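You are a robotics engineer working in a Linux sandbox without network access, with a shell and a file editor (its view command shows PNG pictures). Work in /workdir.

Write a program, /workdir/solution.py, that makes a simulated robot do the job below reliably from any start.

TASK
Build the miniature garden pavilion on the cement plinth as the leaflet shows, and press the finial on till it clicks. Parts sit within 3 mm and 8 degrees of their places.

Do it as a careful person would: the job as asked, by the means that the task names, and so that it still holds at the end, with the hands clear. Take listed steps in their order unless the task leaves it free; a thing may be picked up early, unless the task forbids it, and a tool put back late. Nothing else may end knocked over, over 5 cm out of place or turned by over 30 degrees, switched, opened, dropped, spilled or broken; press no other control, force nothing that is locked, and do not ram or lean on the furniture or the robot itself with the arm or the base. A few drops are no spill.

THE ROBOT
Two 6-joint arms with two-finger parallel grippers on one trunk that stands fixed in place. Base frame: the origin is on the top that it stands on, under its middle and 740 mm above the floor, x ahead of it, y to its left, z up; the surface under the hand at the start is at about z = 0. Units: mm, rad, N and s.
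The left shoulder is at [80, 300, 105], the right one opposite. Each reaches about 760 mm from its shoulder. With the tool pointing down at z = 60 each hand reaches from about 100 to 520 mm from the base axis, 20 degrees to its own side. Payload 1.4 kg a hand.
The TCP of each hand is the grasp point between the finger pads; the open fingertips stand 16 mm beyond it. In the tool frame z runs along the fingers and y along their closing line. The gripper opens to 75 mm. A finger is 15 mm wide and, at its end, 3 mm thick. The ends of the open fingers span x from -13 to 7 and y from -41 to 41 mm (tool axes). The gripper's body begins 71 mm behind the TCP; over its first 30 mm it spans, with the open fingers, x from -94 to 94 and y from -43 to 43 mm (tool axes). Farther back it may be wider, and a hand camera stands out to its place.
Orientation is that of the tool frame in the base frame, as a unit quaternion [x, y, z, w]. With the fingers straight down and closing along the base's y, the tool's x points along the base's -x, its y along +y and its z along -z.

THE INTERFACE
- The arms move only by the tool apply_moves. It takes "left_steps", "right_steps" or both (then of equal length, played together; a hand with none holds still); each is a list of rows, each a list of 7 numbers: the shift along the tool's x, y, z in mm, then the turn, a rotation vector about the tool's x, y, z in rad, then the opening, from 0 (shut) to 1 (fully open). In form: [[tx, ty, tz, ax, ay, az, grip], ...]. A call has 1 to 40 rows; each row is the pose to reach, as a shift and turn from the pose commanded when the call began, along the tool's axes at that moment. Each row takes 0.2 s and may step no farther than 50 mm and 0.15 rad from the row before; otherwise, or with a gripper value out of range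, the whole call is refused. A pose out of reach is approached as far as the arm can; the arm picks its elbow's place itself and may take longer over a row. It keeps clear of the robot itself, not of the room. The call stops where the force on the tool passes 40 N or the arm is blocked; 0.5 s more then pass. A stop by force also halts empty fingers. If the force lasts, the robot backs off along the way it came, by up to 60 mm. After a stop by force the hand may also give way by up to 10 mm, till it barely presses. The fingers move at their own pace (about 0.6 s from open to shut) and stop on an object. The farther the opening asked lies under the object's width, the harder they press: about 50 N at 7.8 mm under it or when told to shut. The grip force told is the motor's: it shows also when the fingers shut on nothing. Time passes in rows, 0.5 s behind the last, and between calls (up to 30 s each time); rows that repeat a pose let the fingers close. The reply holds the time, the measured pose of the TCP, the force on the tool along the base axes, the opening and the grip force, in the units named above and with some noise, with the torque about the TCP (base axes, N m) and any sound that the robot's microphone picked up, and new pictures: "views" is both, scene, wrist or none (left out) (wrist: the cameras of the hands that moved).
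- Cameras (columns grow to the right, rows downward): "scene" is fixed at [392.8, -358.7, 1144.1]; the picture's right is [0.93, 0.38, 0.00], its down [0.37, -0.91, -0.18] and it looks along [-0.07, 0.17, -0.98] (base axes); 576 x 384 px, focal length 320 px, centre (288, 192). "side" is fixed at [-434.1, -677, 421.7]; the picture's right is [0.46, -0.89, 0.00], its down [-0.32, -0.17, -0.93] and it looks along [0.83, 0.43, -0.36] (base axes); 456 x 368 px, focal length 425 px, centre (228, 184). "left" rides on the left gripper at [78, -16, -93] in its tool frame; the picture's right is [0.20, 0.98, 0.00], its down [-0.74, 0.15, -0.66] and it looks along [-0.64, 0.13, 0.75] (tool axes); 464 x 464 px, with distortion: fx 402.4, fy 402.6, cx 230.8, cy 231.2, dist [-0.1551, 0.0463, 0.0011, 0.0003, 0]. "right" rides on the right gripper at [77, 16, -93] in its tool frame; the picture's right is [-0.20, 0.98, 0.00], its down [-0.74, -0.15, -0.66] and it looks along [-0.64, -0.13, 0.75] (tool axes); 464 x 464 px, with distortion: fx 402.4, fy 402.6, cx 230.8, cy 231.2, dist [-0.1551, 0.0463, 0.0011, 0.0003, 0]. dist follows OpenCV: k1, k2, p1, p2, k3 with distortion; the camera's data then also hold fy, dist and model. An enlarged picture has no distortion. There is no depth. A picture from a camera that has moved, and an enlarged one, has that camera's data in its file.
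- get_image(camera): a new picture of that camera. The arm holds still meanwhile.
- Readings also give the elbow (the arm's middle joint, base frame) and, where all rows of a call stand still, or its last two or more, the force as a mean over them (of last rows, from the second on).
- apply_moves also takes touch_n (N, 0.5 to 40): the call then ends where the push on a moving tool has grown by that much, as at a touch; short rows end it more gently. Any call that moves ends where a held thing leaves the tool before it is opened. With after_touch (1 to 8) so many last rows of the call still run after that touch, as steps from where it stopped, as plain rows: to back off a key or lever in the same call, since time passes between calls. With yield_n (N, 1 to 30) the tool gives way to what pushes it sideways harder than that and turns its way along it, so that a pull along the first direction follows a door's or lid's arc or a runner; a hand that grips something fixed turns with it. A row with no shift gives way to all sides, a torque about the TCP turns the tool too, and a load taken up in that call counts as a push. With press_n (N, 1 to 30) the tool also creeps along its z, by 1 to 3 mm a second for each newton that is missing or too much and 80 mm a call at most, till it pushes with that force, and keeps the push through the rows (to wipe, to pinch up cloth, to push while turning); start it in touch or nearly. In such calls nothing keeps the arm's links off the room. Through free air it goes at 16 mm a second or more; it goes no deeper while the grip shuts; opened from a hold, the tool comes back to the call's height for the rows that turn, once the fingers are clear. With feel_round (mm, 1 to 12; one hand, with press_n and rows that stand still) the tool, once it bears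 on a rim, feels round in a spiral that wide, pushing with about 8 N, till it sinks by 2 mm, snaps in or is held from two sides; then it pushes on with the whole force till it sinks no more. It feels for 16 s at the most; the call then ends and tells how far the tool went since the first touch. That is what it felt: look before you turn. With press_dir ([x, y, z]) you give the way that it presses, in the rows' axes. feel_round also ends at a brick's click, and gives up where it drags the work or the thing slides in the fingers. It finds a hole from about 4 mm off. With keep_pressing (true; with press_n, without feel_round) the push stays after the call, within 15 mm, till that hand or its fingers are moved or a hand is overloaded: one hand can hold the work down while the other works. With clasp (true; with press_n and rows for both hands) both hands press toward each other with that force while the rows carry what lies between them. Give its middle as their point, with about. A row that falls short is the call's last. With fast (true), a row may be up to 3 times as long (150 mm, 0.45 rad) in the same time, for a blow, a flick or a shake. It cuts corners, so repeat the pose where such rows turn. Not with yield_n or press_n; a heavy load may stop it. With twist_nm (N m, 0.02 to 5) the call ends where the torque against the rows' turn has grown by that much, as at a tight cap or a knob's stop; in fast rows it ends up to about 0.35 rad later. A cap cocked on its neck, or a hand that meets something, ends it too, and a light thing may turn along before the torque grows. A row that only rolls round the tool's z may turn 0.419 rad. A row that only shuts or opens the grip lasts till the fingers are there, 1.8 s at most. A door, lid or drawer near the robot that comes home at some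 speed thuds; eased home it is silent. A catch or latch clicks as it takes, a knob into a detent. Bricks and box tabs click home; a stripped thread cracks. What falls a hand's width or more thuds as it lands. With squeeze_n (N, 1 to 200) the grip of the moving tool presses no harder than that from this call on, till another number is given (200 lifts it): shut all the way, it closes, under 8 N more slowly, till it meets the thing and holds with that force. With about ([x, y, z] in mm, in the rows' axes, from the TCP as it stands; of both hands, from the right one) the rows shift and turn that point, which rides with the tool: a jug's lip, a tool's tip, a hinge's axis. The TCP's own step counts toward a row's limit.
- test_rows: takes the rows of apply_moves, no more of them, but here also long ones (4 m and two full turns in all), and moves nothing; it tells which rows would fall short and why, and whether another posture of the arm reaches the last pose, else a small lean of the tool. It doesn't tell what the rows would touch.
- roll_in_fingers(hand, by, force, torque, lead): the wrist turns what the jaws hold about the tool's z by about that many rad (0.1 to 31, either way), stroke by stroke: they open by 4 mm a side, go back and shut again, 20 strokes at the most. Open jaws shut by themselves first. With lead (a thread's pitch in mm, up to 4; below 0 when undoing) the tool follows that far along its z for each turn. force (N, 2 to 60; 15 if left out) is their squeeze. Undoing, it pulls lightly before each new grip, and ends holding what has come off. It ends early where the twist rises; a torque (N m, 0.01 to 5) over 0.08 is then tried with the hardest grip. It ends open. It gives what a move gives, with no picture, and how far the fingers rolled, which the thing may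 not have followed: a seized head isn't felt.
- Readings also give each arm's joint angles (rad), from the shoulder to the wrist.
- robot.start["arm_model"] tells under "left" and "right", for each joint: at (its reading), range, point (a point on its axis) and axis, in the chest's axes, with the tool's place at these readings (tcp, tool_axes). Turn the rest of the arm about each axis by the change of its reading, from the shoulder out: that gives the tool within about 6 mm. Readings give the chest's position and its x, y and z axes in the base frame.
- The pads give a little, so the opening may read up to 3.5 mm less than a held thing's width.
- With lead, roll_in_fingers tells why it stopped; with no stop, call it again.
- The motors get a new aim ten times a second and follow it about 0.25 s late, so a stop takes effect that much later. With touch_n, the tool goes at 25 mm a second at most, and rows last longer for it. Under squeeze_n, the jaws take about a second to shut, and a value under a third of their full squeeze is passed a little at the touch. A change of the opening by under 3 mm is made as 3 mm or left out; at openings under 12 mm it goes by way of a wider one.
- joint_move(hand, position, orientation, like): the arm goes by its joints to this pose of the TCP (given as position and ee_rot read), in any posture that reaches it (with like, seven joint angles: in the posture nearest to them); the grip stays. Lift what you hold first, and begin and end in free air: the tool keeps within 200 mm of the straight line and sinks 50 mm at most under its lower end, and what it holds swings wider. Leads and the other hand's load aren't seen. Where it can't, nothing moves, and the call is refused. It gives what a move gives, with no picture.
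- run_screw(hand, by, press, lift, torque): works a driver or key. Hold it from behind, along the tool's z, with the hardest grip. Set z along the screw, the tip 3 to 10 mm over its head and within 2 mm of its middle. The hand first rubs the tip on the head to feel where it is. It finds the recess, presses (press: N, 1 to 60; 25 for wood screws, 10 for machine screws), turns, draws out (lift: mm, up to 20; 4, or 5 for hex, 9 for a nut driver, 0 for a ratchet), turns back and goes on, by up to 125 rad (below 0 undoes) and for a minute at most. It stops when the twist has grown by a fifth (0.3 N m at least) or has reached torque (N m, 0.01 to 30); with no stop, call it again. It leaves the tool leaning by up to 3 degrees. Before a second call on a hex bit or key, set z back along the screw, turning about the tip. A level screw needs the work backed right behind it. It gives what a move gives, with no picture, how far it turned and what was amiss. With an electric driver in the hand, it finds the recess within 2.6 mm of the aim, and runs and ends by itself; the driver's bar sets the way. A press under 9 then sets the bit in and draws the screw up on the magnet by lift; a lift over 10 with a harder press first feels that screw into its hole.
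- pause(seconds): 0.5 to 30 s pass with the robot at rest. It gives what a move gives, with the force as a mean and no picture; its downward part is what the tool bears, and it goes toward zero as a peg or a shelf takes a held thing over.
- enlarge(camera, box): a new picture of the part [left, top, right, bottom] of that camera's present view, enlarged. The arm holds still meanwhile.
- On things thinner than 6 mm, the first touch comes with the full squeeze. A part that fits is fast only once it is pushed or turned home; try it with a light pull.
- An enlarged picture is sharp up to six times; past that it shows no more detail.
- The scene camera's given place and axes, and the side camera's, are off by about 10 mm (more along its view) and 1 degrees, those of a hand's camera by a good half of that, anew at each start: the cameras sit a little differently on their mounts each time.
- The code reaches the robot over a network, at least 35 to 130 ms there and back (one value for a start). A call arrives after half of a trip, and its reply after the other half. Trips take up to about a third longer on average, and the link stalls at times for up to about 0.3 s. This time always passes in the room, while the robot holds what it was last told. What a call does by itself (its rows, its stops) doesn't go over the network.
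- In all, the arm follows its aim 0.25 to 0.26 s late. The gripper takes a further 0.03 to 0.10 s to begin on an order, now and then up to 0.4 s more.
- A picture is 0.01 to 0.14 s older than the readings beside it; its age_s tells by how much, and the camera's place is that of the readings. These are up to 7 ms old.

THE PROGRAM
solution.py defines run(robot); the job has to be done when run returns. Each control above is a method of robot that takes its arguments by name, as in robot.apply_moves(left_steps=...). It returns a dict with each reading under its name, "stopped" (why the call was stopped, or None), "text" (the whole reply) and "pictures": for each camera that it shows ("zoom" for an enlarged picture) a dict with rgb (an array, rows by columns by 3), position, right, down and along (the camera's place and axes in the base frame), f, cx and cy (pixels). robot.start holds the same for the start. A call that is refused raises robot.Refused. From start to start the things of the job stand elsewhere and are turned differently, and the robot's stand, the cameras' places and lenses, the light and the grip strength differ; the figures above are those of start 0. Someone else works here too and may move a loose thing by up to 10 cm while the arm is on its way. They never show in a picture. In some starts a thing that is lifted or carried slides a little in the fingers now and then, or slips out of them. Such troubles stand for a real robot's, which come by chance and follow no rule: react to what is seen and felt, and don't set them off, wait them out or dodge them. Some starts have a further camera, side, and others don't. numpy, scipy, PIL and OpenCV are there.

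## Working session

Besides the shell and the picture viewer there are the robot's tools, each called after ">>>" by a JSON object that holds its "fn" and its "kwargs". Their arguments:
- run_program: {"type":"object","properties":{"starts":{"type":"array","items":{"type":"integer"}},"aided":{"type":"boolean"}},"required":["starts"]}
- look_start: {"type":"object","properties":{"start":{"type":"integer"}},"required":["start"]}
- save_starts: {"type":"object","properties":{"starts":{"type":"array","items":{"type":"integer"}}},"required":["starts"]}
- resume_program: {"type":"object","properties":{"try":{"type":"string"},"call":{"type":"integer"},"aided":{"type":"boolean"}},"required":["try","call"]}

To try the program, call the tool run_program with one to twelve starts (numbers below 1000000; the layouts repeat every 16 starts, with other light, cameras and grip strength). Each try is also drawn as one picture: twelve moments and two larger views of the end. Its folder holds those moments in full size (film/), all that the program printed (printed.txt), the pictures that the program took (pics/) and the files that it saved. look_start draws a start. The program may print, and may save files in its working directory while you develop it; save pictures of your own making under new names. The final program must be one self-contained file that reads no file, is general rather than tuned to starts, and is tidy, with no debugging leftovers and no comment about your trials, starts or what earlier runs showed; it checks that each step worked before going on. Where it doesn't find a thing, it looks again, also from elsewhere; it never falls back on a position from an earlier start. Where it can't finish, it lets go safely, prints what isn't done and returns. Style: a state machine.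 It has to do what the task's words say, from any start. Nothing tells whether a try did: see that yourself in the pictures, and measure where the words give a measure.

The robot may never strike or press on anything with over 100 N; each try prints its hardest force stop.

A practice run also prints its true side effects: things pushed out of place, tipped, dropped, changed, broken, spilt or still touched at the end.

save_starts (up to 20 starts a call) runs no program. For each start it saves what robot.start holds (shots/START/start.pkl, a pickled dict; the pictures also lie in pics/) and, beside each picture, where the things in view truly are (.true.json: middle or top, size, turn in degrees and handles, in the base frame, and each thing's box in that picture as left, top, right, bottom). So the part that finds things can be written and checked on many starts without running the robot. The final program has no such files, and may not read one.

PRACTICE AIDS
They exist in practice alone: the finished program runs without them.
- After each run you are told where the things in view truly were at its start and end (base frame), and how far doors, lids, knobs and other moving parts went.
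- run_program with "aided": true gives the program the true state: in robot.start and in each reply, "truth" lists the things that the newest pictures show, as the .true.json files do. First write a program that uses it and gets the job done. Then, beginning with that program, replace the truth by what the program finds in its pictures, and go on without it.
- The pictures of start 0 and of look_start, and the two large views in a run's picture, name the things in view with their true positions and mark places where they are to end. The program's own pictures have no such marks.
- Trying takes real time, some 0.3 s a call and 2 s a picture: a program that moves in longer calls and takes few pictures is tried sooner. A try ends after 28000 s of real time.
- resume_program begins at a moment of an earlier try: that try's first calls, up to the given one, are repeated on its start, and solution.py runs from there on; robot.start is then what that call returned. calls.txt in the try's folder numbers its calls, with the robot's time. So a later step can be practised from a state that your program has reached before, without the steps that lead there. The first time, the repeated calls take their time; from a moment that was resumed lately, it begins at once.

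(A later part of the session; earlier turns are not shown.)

```bash
cd /workdir; ls; wc -l src/*; ls runs 2>/dev/null | tail -5; cat tools/build.sh
```

```text
__pycache__
dev
old
pics
resume.txt
runs
shots
solution.py
src
start0
tools
view
   106 src/10_geometry.py
   127 src/20_shape.py
   165 src/25_parts.py
    93 src/30_belief.py
   258 src/35_vision.py
   136 src/40_chain.py
   224 src/45_arm.py
   169 src/50_room.py
   345 src/60_world.py
   130 src/70_plan.py
    96 src/75_pull.py
   575 src/80_job.py
  2424 total
041_start104
041_start105
041_start106
041_start96
041_start98
#!/bin/bash
cd /workdir; cat src/[0-9]*.py "$@" > solution.py; python3 -m py_compile solution.py
```

```bash
cd /workdir; cat src/80_job*
```

```text
# ----------------------------------------------------------------------------
# The job, as a state machine: each state is a method that returns the next one.
# ----------------------------------------------------------------------------

class Lost(Trouble):
    """A thing is not where it was believed to be."""


class Aim:
    """Where a part's foot is to be set, against the middle of its seat as the pictures show it. Each miss tells
    how the foot drifts on its way down, and makes it less likely that the seat truly lies where the foot has landed."""
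    CATCH = 1.0

    def __init__(self, doubt):
        random = np.random.default_rng(0)
        self.seats = random.multivariate_normal(np.zeros(2), doubt, 900) * random.uniform(0.7, 1.6, (900, 1))
        self.odds, self.drifts, self.offset = np.ones(900), [], np.zeros(2)

    def missed(self, landing):
        self.drifts.append(np.clip(landing - self.offset, -1.5, 1.5))
        self.odds[np.linalg.norm(self.seats - self.offset - self.drifts[-1], axis=1) < self.CATCH] *= 0.15
        best = self.seats[((distance_matrix(self.seats, self.seats) < self.CATCH) @ self.odds).argmax()]
        self.offset = best - np.sum(self.drifts, 0) / (len(self.drifts) + 1)


class Job:
    MOST_TRIES, MOST_MISSES = 14, 7
    HOVER, PLUNGE = 3.0, 5.0
    DIP = np.eye(6)[SHOULDER]

    def __init__(self, robot):
        self.robot, self.world = robot, World(robot)
        self.place = self.errand = self.aim = self.watcher = self.origin = self.stand = None
        self.calibrated, self.shunned, self.tries, self.plinth_set = [], [], 0, False

    def run(self):
        state = self.fold_arms
        while state:
            try:
                state = state()
            except (Trouble, self.robot.Refused) as trouble:
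                print(f"{state.__name__}: {trouble}")
                self.tries += 1
                state = self.recover if self.tries < self.MOST_TRIES + 6 else self.report

    # -- moves and looks that the states share --------------------------------

    def find_way(self, arm, goal, escape=4):
        """Takes an arm, with what it holds, through free air to a posture; returns whether there was a way."""
        path = route(arm, self.world.room(arm, now=True), goal, escape) if np.isfinite(goal).all() else None
        if path is not None:
            arm.move(path)
            arm.anchor()
        return path is not None

    def go(self, arm, goal, escape=4):
        if not self.find_way(arm, goal, escape):
            raise Trouble(f"there is no free way for the {arm.side} arm")

    def tour(self, arm, point, nearest, farthest, count):
        """Takes a hand's camera to one place after another from which it sees a point, and yields at each."""
        for q in viewpoints(arm, self.world.room(arm, now=True), point, nearest, farthest, count):
            if self.find_way(arm, q):
                yield q

    def send_home(self, arm):
        """Folds an arm away; if the other one is in its way, that one goes first."""
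        if np.abs(arm.q - arm.HOME).max() > 4 * DEG and not self.find_way(arm, arm.HOME):
            self.find_way(self.world.other(arm), arm.HOME)
            self.go(arm, arm.HOME, 25)

    def make_way_for(self, arm):
        self.watcher = None
        self.send_home(self.world.other(arm))

    def fold_away(self):
        """Sends both arms home, the one that only watched first."""
        for arm in sorted(self.world.arms, key=lambda arm: arm is not self.watcher):
            self.send_home(arm)
        self.watcher = None

    def rise(self, arm, straight):
        path = rising(arm, arm.tool.T, straight)
        path = path[np.isfinite(path).all(1)]
        arm.move(path if len(path) else [arm.q - np.eye(6)[SHOULDER] * 8 * DEG], 9, 0)

    def look(self, arm, *things, **ball):
        """Takes a picture and checks these things in it, after what they stand in. Returns what it says of the last."""
        world = self.world
        self.view = arm.picture(**ball)
        supports = [support for support in (world.rack, world.plinth) if any(thing.parent is support for thing in things)]
        self.seen = {thing: world.observe(thing, self.view) for thing in dict.fromkeys(supports + list(things))}
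        return self.seen[things[-1]]

    def open_places(self):
        filled = [part.place for part in self.world.parts]
        return next((left for step in LEAFLET_STEPS if (left := [place for place in step if place not in filled])), [])

    # -- finding things ---------------------------------------------------------

    def fold_arms(self):
        for arm in self.world.arms:
            arm.move([arm.q - np.eye(6)[SHOULDER] * 50 * DEG, arm.HOME])
            arm.jump(arm.HOME)
        self.world.overview = View(self.robot.get_image(camera="scene")["pictures"]["scene"], self.world.scene)
        return self.survey

    def survey(self):
        """Looks over the table with the scene camera, with the arms out of its way in one posture after another."""
        world, self.errand = self.world, None
        grid = level_grid(*(world.top() + [[100, 30], [-50, -30]]), 25, 20).reshape(-1, 3)
        unseen = np.ones(len(grid))
        self.fold_away()
        for _ in range(4):
            hidden = np.zeros(len(grid), bool)
            for arm in world.arms:
                hidden |= self.stand_aside(arm, grid, unseen)
            unseen *= np.where(hidden, 1, 0.05)
            world.overview = world.scene_view()
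            world.review(world.overview)
            if world.find_missing(world.overview):
                return self.choose
        return self.sweep

    def stand_aside(self, arm, grid, weights):
        """Moves an arm to where it hides least of the weighted grid from the scene camera; returns what it hides."""
        postures = arm.HOME + np.random.default_rng(0).uniform([-90, -15, -50, -20, 0, 0], [90, 50, 25, 110, 0, 0], (400, 6)) * DEG
        balls = arm.balls(postures)
        fit = (balls[:, 7:, 2] > 250).all(1) & (balls[:, 15:, 2] > 370).all(1) & (balls[..., 1] * -arm.camera_side > 130).all(1)
        fit &= np.isfinite(arm.chain.strain(postures)) & (self.world.room(arm, now=True).cost(arm, postures, FULL_GAP, arm.load()) == 0)
        options = [(Balls(each, 60).hides(grid, self.world.scene.T[:3, 3]), q) for each, q in zip(balls[fit], postures[fit])]
        hidden, q = min(options, key=lambda option: option[0] @ weights, default=(weights < 0, arm.HOME))
        self.go(arm, q)
        return hidden

    def sweep(self):
        """Looks over the table with the hands' cameras for what the scene camera did not show."""
        world = self.world
        for point in level_grid(*(world.top() + [[200, 130], [0, 0]]), 210, 0).reshape(-1, 3):
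            arm = min(world.arms, key=lambda arm: length(point - arm.chain.base))
            self.make_way_for(arm)
            for _ in self.tour(arm, point, 380, 450, 1):
                if world.find_missing(arm.picture()):
                    return self.choose
        print("Not found:", ", ".join(thing.kind.name for thing in world.things if not thing.known))
        self.tries += 3
        return self.choose

    def calibrate(self):
        """Learns how the errand's arm stands off its readings, by looking at large things from several sides."""
        arm, world = self.errand.arm, self.world
        self.make_way_for(arm)
        marks = sorted((thing for thing in world.things[1:5] if thing.known), key=lambda thing: length(thing.middle - arm.chain.base))
        verdicts = {}
        for mark, count, opening in (marks[0], 4, FULL_GAP), (marks[1], 3, 40):
            arm.grip(opening)
            for _ in self.tour(arm, mark.middle, 250, 350, count):
                view = arm.picture()
                world.observe_fingers(arm, view)
                for thing in [mark] + [other for other in marks if other is not mark]:
                    if (seen := world.observe(thing, view)) is not None:
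                        verdicts[thing] = seen
        if np.sqrt(np.trace(arm.tool.covariance(marks[0])[:3, :3])) > 4:
            raise Lost(f"the {arm.side} camera does not find the {marks[0].kind.name}")
        self.calibrated.append(arm)
        return self.choose if all(verdicts.values()) else self.survey

    # -- setting the plinth ---------------------------------------------------------

    def judge_plinth(self):
        """Plans the next pull, as long as the plinth stands where a panel could not be put in."""
        world, here = self.world, self.world.plinth.T @ PLINTH_MIDDLE
        if self.tries < self.MOST_TRIES - 5 and panel_costs(world, [here])[0] > (14 if self.origin is None else 10.5):
            if self.origin is None:
                self.origin, self.stand = here, better_stand(world)
            self.errand = plan_pull(world, self.origin, self.stand)
        if self.errand is None:
            self.plinth_set, self.tries = True, 0
            return self.choose
        return self.hook if self.errand.arm in self.calibrated else self.calibrate

    def hook(self):
        """Brings the shut fingers over a socket of the plinth."""
        arm, plinth, pick = self.errand.arm, self.errand.part, self.errand.pick
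        self.make_way_for(arm)
        arm.grip(0)
        self.go(arm, rising(arm, plinth.T @ pick, 4)[-1])
        if self.look(arm, plinth) is False:
            raise Lost("the plinth is not where it was")
        arm.move(rising(arm, plinth.T @ pick, 4)[::-1], 8, 3)
        self.line_up()
        return self.pull

    def pull(self):
        """Dips the fingertips into the socket and draws the plinth along."""
        arm, plinth, way = self.errand.arm, self.errand.part, self.errand.way
        arm.move(arm.solve(shifted(plinth.T @ self.errand.pick, -Z * np.array([[4], [7], [10]]))), 3, 3)
        start, far = arm.tool.T, length(way) + PULL_PLAY
        for along in np.minimum(np.arange(6, far + 24, 6), far):
            if arm.strive(arm.solve(shifted(start, unit(way) * along))):
                break
        arm.relax()
        middle = dragged(plinth.T @ PLINTH_MIDDLE, self.errand.socket, way)[-1]
        self.world.lay(plinth, middle @ inverse(PLINTH_MIDDLE), 3 + length(way) / 5, 2 + length(way) / 10)
        self.rise(arm, 12)
        if not self.look(arm, plinth):
            raise Lost("the plinth is not where it was drawn to")
        return self.choose

    # -- taking a part ----------------------------------------------------------------

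    def choose(self):
        """Plans the next errand."""
        world, places = self.world, self.open_places()
        self.errand, self.tries = None, self.tries + 1
        if not places or self.tries > self.MOST_TRIES:
            return self.put_away
        parts = [part for part in world.parts if part.kind in [place.kind for place in places] and part.known and not part.place]
        if not (parts and world.plinth.known and world.loaded):
            return self.survey
        if places[0].kind is POST and not self.plinth_set:
            return self.judge_plinth
        if self.place not in places:
            self.place, self.shunned = hardest_first(world, places), []
        parts = [part for part in parts if part.kind is self.place.kind]
        parts = [part for part in parts if world.held(part)] or [part for part in parts if part.parent is world.plinth] or parts
        if not parts:
            return self.survey
        if self.place.kind is FINIAL and world.sits(parts[0], self.place):
            self.errand = plan_press(world, self.place, parts[0], self.shunned)
        else:
            self.errand = plan(world, self.place, parts, self.shunned)
        if self.errand is None and not world.snug:
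            world.snug = True
            return self.choose
        if self.errand is None:
            raise Trouble(f"neither hand can bring the {self.place.kind.name} to its place")
        if self.errand.arm.held:
            return self.bring if self.errand.place else self.set_down
        return self.pick if self.errand.arm in self.calibrated else self.calibrate

    def pick(self):
        """Brings the open hand over the part and makes sure that it is still there."""
        errand, world = self.errand, self.world
        arm, part = errand.arm, errand.part
        self.make_way_for(arm)
        arm.grip(min(errand.grasp.width + world.pick_play, FULL_GAP))
        planned = part.T
        self.go(arm, rising(arm, planned @ errand.pick, part.sunk + 4)[-1])
        seen = self.look(arm, part)
        if not seen and self.tries < 4 and world.observe(world.plinth, self.view) is False:
            raise Lost("the plinth is not where it was")
        if part.parent is None and (not seen or part.kind in (STEP, FINIAL)):
            rest = min(part.kind.rests, key=lambda rest: abs(lean_of(rest) - lean_of(planned)))
            seen = world.find(part, self.view, [rest], either_way=True)
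        if not seen:
            if self.seen.get(part.parent) is not False:
                world.lose(part)
            raise Lost(f"the {part.kind.name} is not where it was")
        found = nearest_equal(part.kind, part.T, planned)
        errand.pick = inverse(part.T) @ found @ errand.pick
        moved = gap(planned @ errand.grasp.T, found @ errand.grasp.T)
        return self.choose if length(moved[:3]) > 12 or length(moved[3:]) > 12 * DEG else self.reach

    def pad_offset(self):
        """How far the pads stand from where they are to pinch the part."""
        errand = self.errand
        return gap(errand.part.T @ errand.pick @ pose(p=PAD), errand.arm.tool.T @ pose(p=PAD))

    def line_up(self):
        """Looks and corrects till the fingers stand where they are to, or as low as what they meet lets them."""
        errand, arm, part = self.errand, self.errand.arm, self.errand.part
        for attempt in range(8):
            if self.look(arm, part) is False:
                raise Lost(f"the {part.kind.name} is not at the fingers")
            if (np.abs(self.pad_offset()) < np.r_[1.2, 1.4, 1.2, np.ones(3) * DEG] * (1 + attempt / 6)).all():
                return
            goal = part.T @ errand.pick
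            arm.run_up(arm.solve(goal))
            held_up = arm.tool.T[2, 3] - goal[2, 3]
            if attempt == 2 and held_up > 1.5:
                errand.pick = inverse(part.T) @ shifted(goal, Z * min(held_up + 0.5, 3))
                arm.forget_lag()
        raise Trouble(f"the fingers do not come to the {part.kind.name}")

    def reach(self):
        """Lowers the open fingers around the part."""
        arm, part, pick = self.errand.arm, self.errand.part, self.errand.pick
        arm.move(rising(arm, part.T @ pick, part.sunk + 4)[:-4:-1], 10)
        if self.look(arm, part) is False:
            raise Lost(f"the {part.kind.name} is not under the fingers")
        arm.move(rising(arm, shifted(part.T @ pick, Z), part.sunk + 4)[-4::-1], 7, 4)
        self.line_up()
        return self.grasp

    def grasp(self):
        """Shuts the fingers, and lifts the part if they have met it."""
        arm, part, grasp = self.errand.arm, self.errand.part, self.errand.grasp
        arm.relax()
        arm.grip(0)
        if not grasp.width - 3.5 < arm.gap < grasp.width + 2:
            raise Trouble(f"the fingers shut to {arm.gap:.1f} mm on the {part.kind.name}")
        if part.parent is not None:
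            part.parent.loosen(on_top(part.parent.T, 1.5, 1, 0.01))
        local = inverse(nudge(grasp.T @ pose(p=PAD), self.pad_offset() * [1, 0, 1, 0, 1, 0]) @ pose(p=-PAD))
        part.reset(arm.tool, local, about_pads(local, spread((1.0, 0.25, 0.8), (0.5, 0.8, 0.5))))
        arm.held, part.fallen, part.astray = part, (), False
        if grasp in BULB_GRASPS:
            return self.press
        self.rise(arm, part.sunk + 4)
        self.check_hold()
        return self.bring if self.errand.place else self.set_down

    def check_hold(self, *others):
        """Makes sure that the hand still holds its part, and sees how it sits in the fingers and against the others."""
        arm, part = self.errand.arm, self.errand.part
        if arm.gap < self.errand.grasp.width / 2:
            raise Lost(f"the {part.kind.name} is no longer in the fingers")
        self.look(arm, *others, part)

    def let_go(self, straight):
        arm = self.errand.arm
        arm.relax()
        arm.held.hang_on(None)
        arm.held = None
        arm.grip(min(self.errand.grasp.width + PUT_PLAY, FULL_GAP))
        self.rise(arm, straight)

    def set_down(self):
        """Sets the part on the table top, to be taken anew."""
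        arm, part, target = self.errand.arm, self.errand.part, self.errand.put
        self.go(arm, rising(arm, target @ inverse(part.local), 4)[-1])
        self.check_hold()
        path = rising(arm, target @ inverse(part.local), 4)
        arm.move(np.vstack([path[::-1], arm.solve(shifted(target, -2.5 * Z) @ inverse(part.local))]), 6, 4)
        self.let_go(4)
        self.world.lay(part, part.T, 3, 6)
        self.look(arm, part)
        return self.choose

    # -- putting a part in ----------------------------------------------------------

    def over_rim(self, height):
        """The part's pose at this height over where it first meets its seat."""
        errand = self.errand
        seat = nearest_equal(errand.part.kind, self.world.seat(errand.place), errand.put)
        return shifted(seat, Z * (errand.place.depth + height))

    def height(self):
        return self.errand.part.T[2, 3] - self.over_rim(0)[2, 3]

    def lever(self):
        """How far the part sinks for each radian of the shoulder."""
        return length((self.errand.part.T[:3, 3] - self.errand.arm.chain.base)[:2]) - 20

    def seat_things(self):
        """The plinth, the parts that make the errand's seat, and its part."""
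        world, errand = self.world, self.errand
        return [world.plinth, *(part for part in world.parts if part.place and part.kind is errand.place.on), errand.part]

    def watch(self):
        """Looks at the part and its seat with the other hand's camera; returns what it says of the part."""
        place = self.errand.place
        rim = carry(self.world.seat(place), Z * place.depth / 2)
        return self.watcher and self.look(self.watcher, *self.seat_things(), point=rim, radius=place.kind.shape.radius + 55)

    def look_at_seat(self):
        self.watch()
        self.check_hold(*self.seat_things()[:-1])

    def bring(self):
        """Carries the part to just over its seat."""
        arm, part = self.errand.arm, self.errand.part
        self.make_way_for(arm)
        self.go(arm, rising(arm, self.over_rim(5) @ inverse(part.local), 5)[-1])
        self.look_at_seat()
        if self.seen[self.world.plinth] is False and not any(self.seen[thing] for thing in self.seen if thing is not part):
            raise Lost("the plinth is not where it was")
        arm.move(rising(arm, self.over_rim(5) @ inverse(part.local), 5)[:-4:-1], 10)
        self.look_at_seat()
        return self.post_watcher

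    def post_watcher(self):
        """Brings the other hand's camera to where it sees the part and its seat from the side."""
        world, arm = self.world, self.errand.arm
        idle = world.other(arm)
        for posture in islice(world.side_views(arm, self.seat_things()), 3):
            self.watcher = idle
            if idle.opening < FULL_GAP:
                idle.grip(FULL_GAP)
            self.go(idle, posture)
            if self.look(idle, world.plinth, point=world.plinth.middle, radius=210) and self.watch():
                break
        self.check_hold(*self.seat_things()[:-1])
        ray = unit((self.errand.part.middle - arm.camera.T[:3, 3])[:2])
        self.aim = Aim(0.4 * np.eye(2) + (0.4 if self.watcher else 3) * np.outer(ray, ray))
        return self.pass_tier if self.errand.part.kind is STEP else self.hover

    def pass_tier(self):
        """Takes the step block down in front of the plinth's tier, which rises right beside its recess."""
        arm, part = self.errand.arm, self.errand.part
        column = np.array([self.over_rim(height) for height in (max(self.height(), 9), 9)])
        arm.move(arm.solve(shifted(column, -7 * self.world.plinth.T[:3, 1]) @ inverse(part.local)), 6)
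        return self.hover

    def foot_miss(self, T):
        """How far to the side of its seat the part's foot is at its worst corner, if the part has the pose T."""
        corners = self.errand.part.shape.corners
        foot = corners[corners[:, 2] < 3]
        return np.linalg.norm((carry(T, foot) - carry(self.over_rim(0), foot))[:, :2], axis=1).max()

    def is_guided(self):
        """Whether the part is below the rim of its seat and in line with it."""
        part = self.errand.part
        return self.height() < -2.5 and self.foot_miss(part.T) < 4 and lean_of(inverse(self.over_rim(0)) @ part.T) < 5 * DEG

    def hover(self):
        """Lines the part up so that a dip of the shoulder alone lands it in its seat."""
        arm, part, aside, held_up = self.errand.arm, self.errand.part, np.r_[self.aim.offset, 0], 0
        for attempt in range(10):
            goal = arm.solve(shifted(self.over_rim(0), aside) @ inverse(part.local)) - self.DIP * self.HOVER / self.lever()
            arm.run_up(goal)
            held_up = held_up + 1 if arm.tool.T[2, 3] > arm.tool_at(goal)[2, 3] + 3 else 0
            self.look_at_seat()
            if held_up == 3:
                return self.withdraw
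            landing = arm.tool_at(arm.q + self.DIP * self.height() / self.lever()) @ part.local
            if self.foot_miss(shifted(landing, -aside)) < 0.7 + 0.12 * attempt and not held_up:
                break
        return self.dip

    def dip(self):
        """Lowers the part by the shoulder, and leans on it lightly if it stays on the rim."""
        arm, part = self.errand.arm, self.errand.part
        arm.play(np.linspace(arm.aim, arm.aim + self.DIP * (self.height() + self.PLUNGE) / self.lever(), 7)[1:])
        for _ in range(3):
            if 2.5 > self.height() > -3.5:
                arm.play([arm.aim + arm.lean(part.middle, -2.5 * Z)] * 3)
        self.look_at_seat()
        return self.sink if self.is_guided() else self.withdraw

    def withdraw(self):
        """Lifts the part off its seat for another attempt."""
        arm, part = self.errand.arm, self.errand.part
        if self.world.clicked:
            return self.release
        self.aim.missed((part.T - self.over_rim(0))[:2, 3])
        arm.relax()
        column = shifted(part.T, Z * np.linspace(0, max(12 - self.height(), 6), 8)[1:, None])
        arm.move(arm.solve(column @ inverse(part.local)), 4)
        arm.anchor()
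        arm.forget_lag()
        if len(self.aim.drifts) == self.MOST_MISSES:
            raise Trouble(f"the {part.kind.name} does not go into its place")
        self.look_at_seat()
        return self.pass_tier if part.kind is STEP else self.hover

    def sink(self):
        """Lowers the part, which its seat now guides; down a long groove, it looks on the way.
        It makes for the very middle of the place, so that the play of one seat upon another does not add up."""
        world, arm, part, place = self.world, self.errand.arm, self.errand.part, self.errand.place
        depth = place.depth - self.errand.drop
        for goal in [stop for stop in (18, 45) if stop < depth - 8] + [depth + 2, depth + 6]:
            heights = np.linspace(self.height(), -goal, int(abs(self.height() + goal) / 8) + 3)[1:]
            centring = (world.plinth.T @ place.T - world.seat(place))[:3, 3] * [1, 1, 0]
            arm.move(arm.solve(np.array([shifted(self.over_rim(height), centring) for height in heights]) @ inverse(part.local)), 3, 3)
            self.look_at_seat()
            if self.height() < 2 - depth or not self.is_guided():
                break
        if self.height() > -0.6 * depth or not self.is_guided():
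            return self.withdraw
        return self.press if part.kind is FINIAL and 0 <= self.errand.grasp.tilt <= 70 else self.release

    def press(self):
        """Presses the finial down ever harder, without letting it stray, till it clicks."""
        arm, point = self.errand.arm, self.errand.part.middle
        arm.relax()
        start, aim = arm.q, arm.aim
        J = arm.chain.jacobian(start + arm.joints.offsets, point)
        for force in np.arange(2, 50, 2):
            if self.world.clicked or length(arm.reply[arm.side + "_contact_force"]) > 32:
                break
            if arm.play(np.linspace(arm.aim, aim + arm.lean(point, -force * Z), 4)[1:]):
                break
            aim = aim - 0.6 * np.linalg.solve(J, J @ (arm.q - start) * [1, 1, 0, 1, 1, 1])
        return self.release

    def release(self):
        world, part, place = self.world, self.errand.part, self.errand.place
        seat = self.over_rim(-place.depth)
        self.let_go(place.depth + 5 - self.errand.drop)
        part.reset(world.plinth, inverse(world.plinth.T) @ seat, spread((0.7, 0.7, 1), 1.2))
        part.sunk = place.depth
        world.plinth.loosen(on_top(world.plinth.T, 0.7, 0.4, 0.01))
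        return self.check

    def check(self):
        """Sees whether the part that was just let go sits in its place."""
        world, arm, part, place = self.world, self.errand.arm, self.errand.part, self.errand.place
        seen, tour = bool(self.watch()), self.tour(arm, part.middle, 220, 320, 3)
        seen |= bool(self.look(arm, *self.seat_things()))
        while not (seen and world.sits(part, place)) and next(tour, None) is not None:
            seen |= bool(self.look(arm, *self.seat_things()))
        if not (seen or world.clicked):
            print(f"The {part.kind.name} is not to be seen in its place.")
            world.let_fall(part, place)
            return self.trace
        if world.clicked or world.sits(part, place) and part.kind is not FINIAL:
            if part.kind is POST:
                part.reset(world.plinth, place.T, spread((0.35, 0.35, 0.2), (0.2, 0.2, 1.5)))
            part.reset(world.plinth, nearest_equal(part.kind, part.local, place.T), part.covariance(world.plinth))
            part.place, part.astray, world.snug, self.tries = place, False, False, 0
            print(f"The {part.kind.name} is in its place.")
        else:
            self.shunned.append((arm, self.errand.grasp))
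        return self.choose

    # -- when things go wrong, and the end -------------------------------------------

    def recover(self):
        """Lifts the hand clear, with its part if it still holds it, so that the work can be planned anew."""
        world, errand, dropped = self.world, self.errand, False
        if errand:
            arm, part = errand.arm, errand.part
            if arm.held and (world.clicked or errand.grasp in BULB_GRASPS):
                return self.release
            arm.relax()
            if arm.held:
                arm.grip(0)
                dropped = arm.gap < errand.grasp.width / 2
            elif errand.grasp and arm.gap < errand.grasp.width + PUT_PLAY:
                arm.grip(min(errand.grasp.width + PUT_PLAY, FULL_GAP))
            if dropped:
                arm.held = None
                world.let_fall(part, errand.place)
            elif errand.grasp:
                self.shunned.append((arm, errand.grasp))
            column = arm.solve(shifted(arm.tool.T, Z * np.arange(0, 130, 5)[:, None]))
            column = column[np.isfinite(column).all(1)]
            self.rise(arm, 5 * (world.room(arm).measure(arm, column, arm.opening, arm.load())[0] == 0).sum() + 1)
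            arm.anchor()
        return self.put_away if self.tries >= self.MOST_TRIES else self.trace if dropped else self.survey

    def trace(self):
        """Looks from several sides for a part that has left the fingers, around where it fell."""
        world, arm, part, place = self.world, self.errand.arm, self.errand.part, self.errand.place
        self.make_way_for(arm)
        arm.grip(FULL_GAP)
        for _ in self.tour(arm, part.middle, 260, 360, 4):
            self.look(arm, world.plinth, world.rack)
            if not part.known or world.observe(part, self.view) is False:
                world.find(part, self.view, part.kind.rests)
        return self.survey if not part.known else self.check if place and world.sits(part, place) else self.choose

    def put_away(self):
        """Sets down what a hand still holds, and folds the arms away."""
        world = self.world
        for arm in world.arms:
            if arm.held:
                self.errand = plan_set_down(world, arm.held)
                if self.errand:
                    return self.set_down
        self.fold_away()
        return self.report

    def report(self):
        filled = [part.place for part in self.world.parts]
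        missing = [place.kind.name for step in LEAFLET_STEPS for place in step if place not in filled]
        print("Not put in place: " + ", ".join(missing) if missing else "The pavilion is built, and the finial has clicked on.")


def run(robot):
    Job(robot).run()
```

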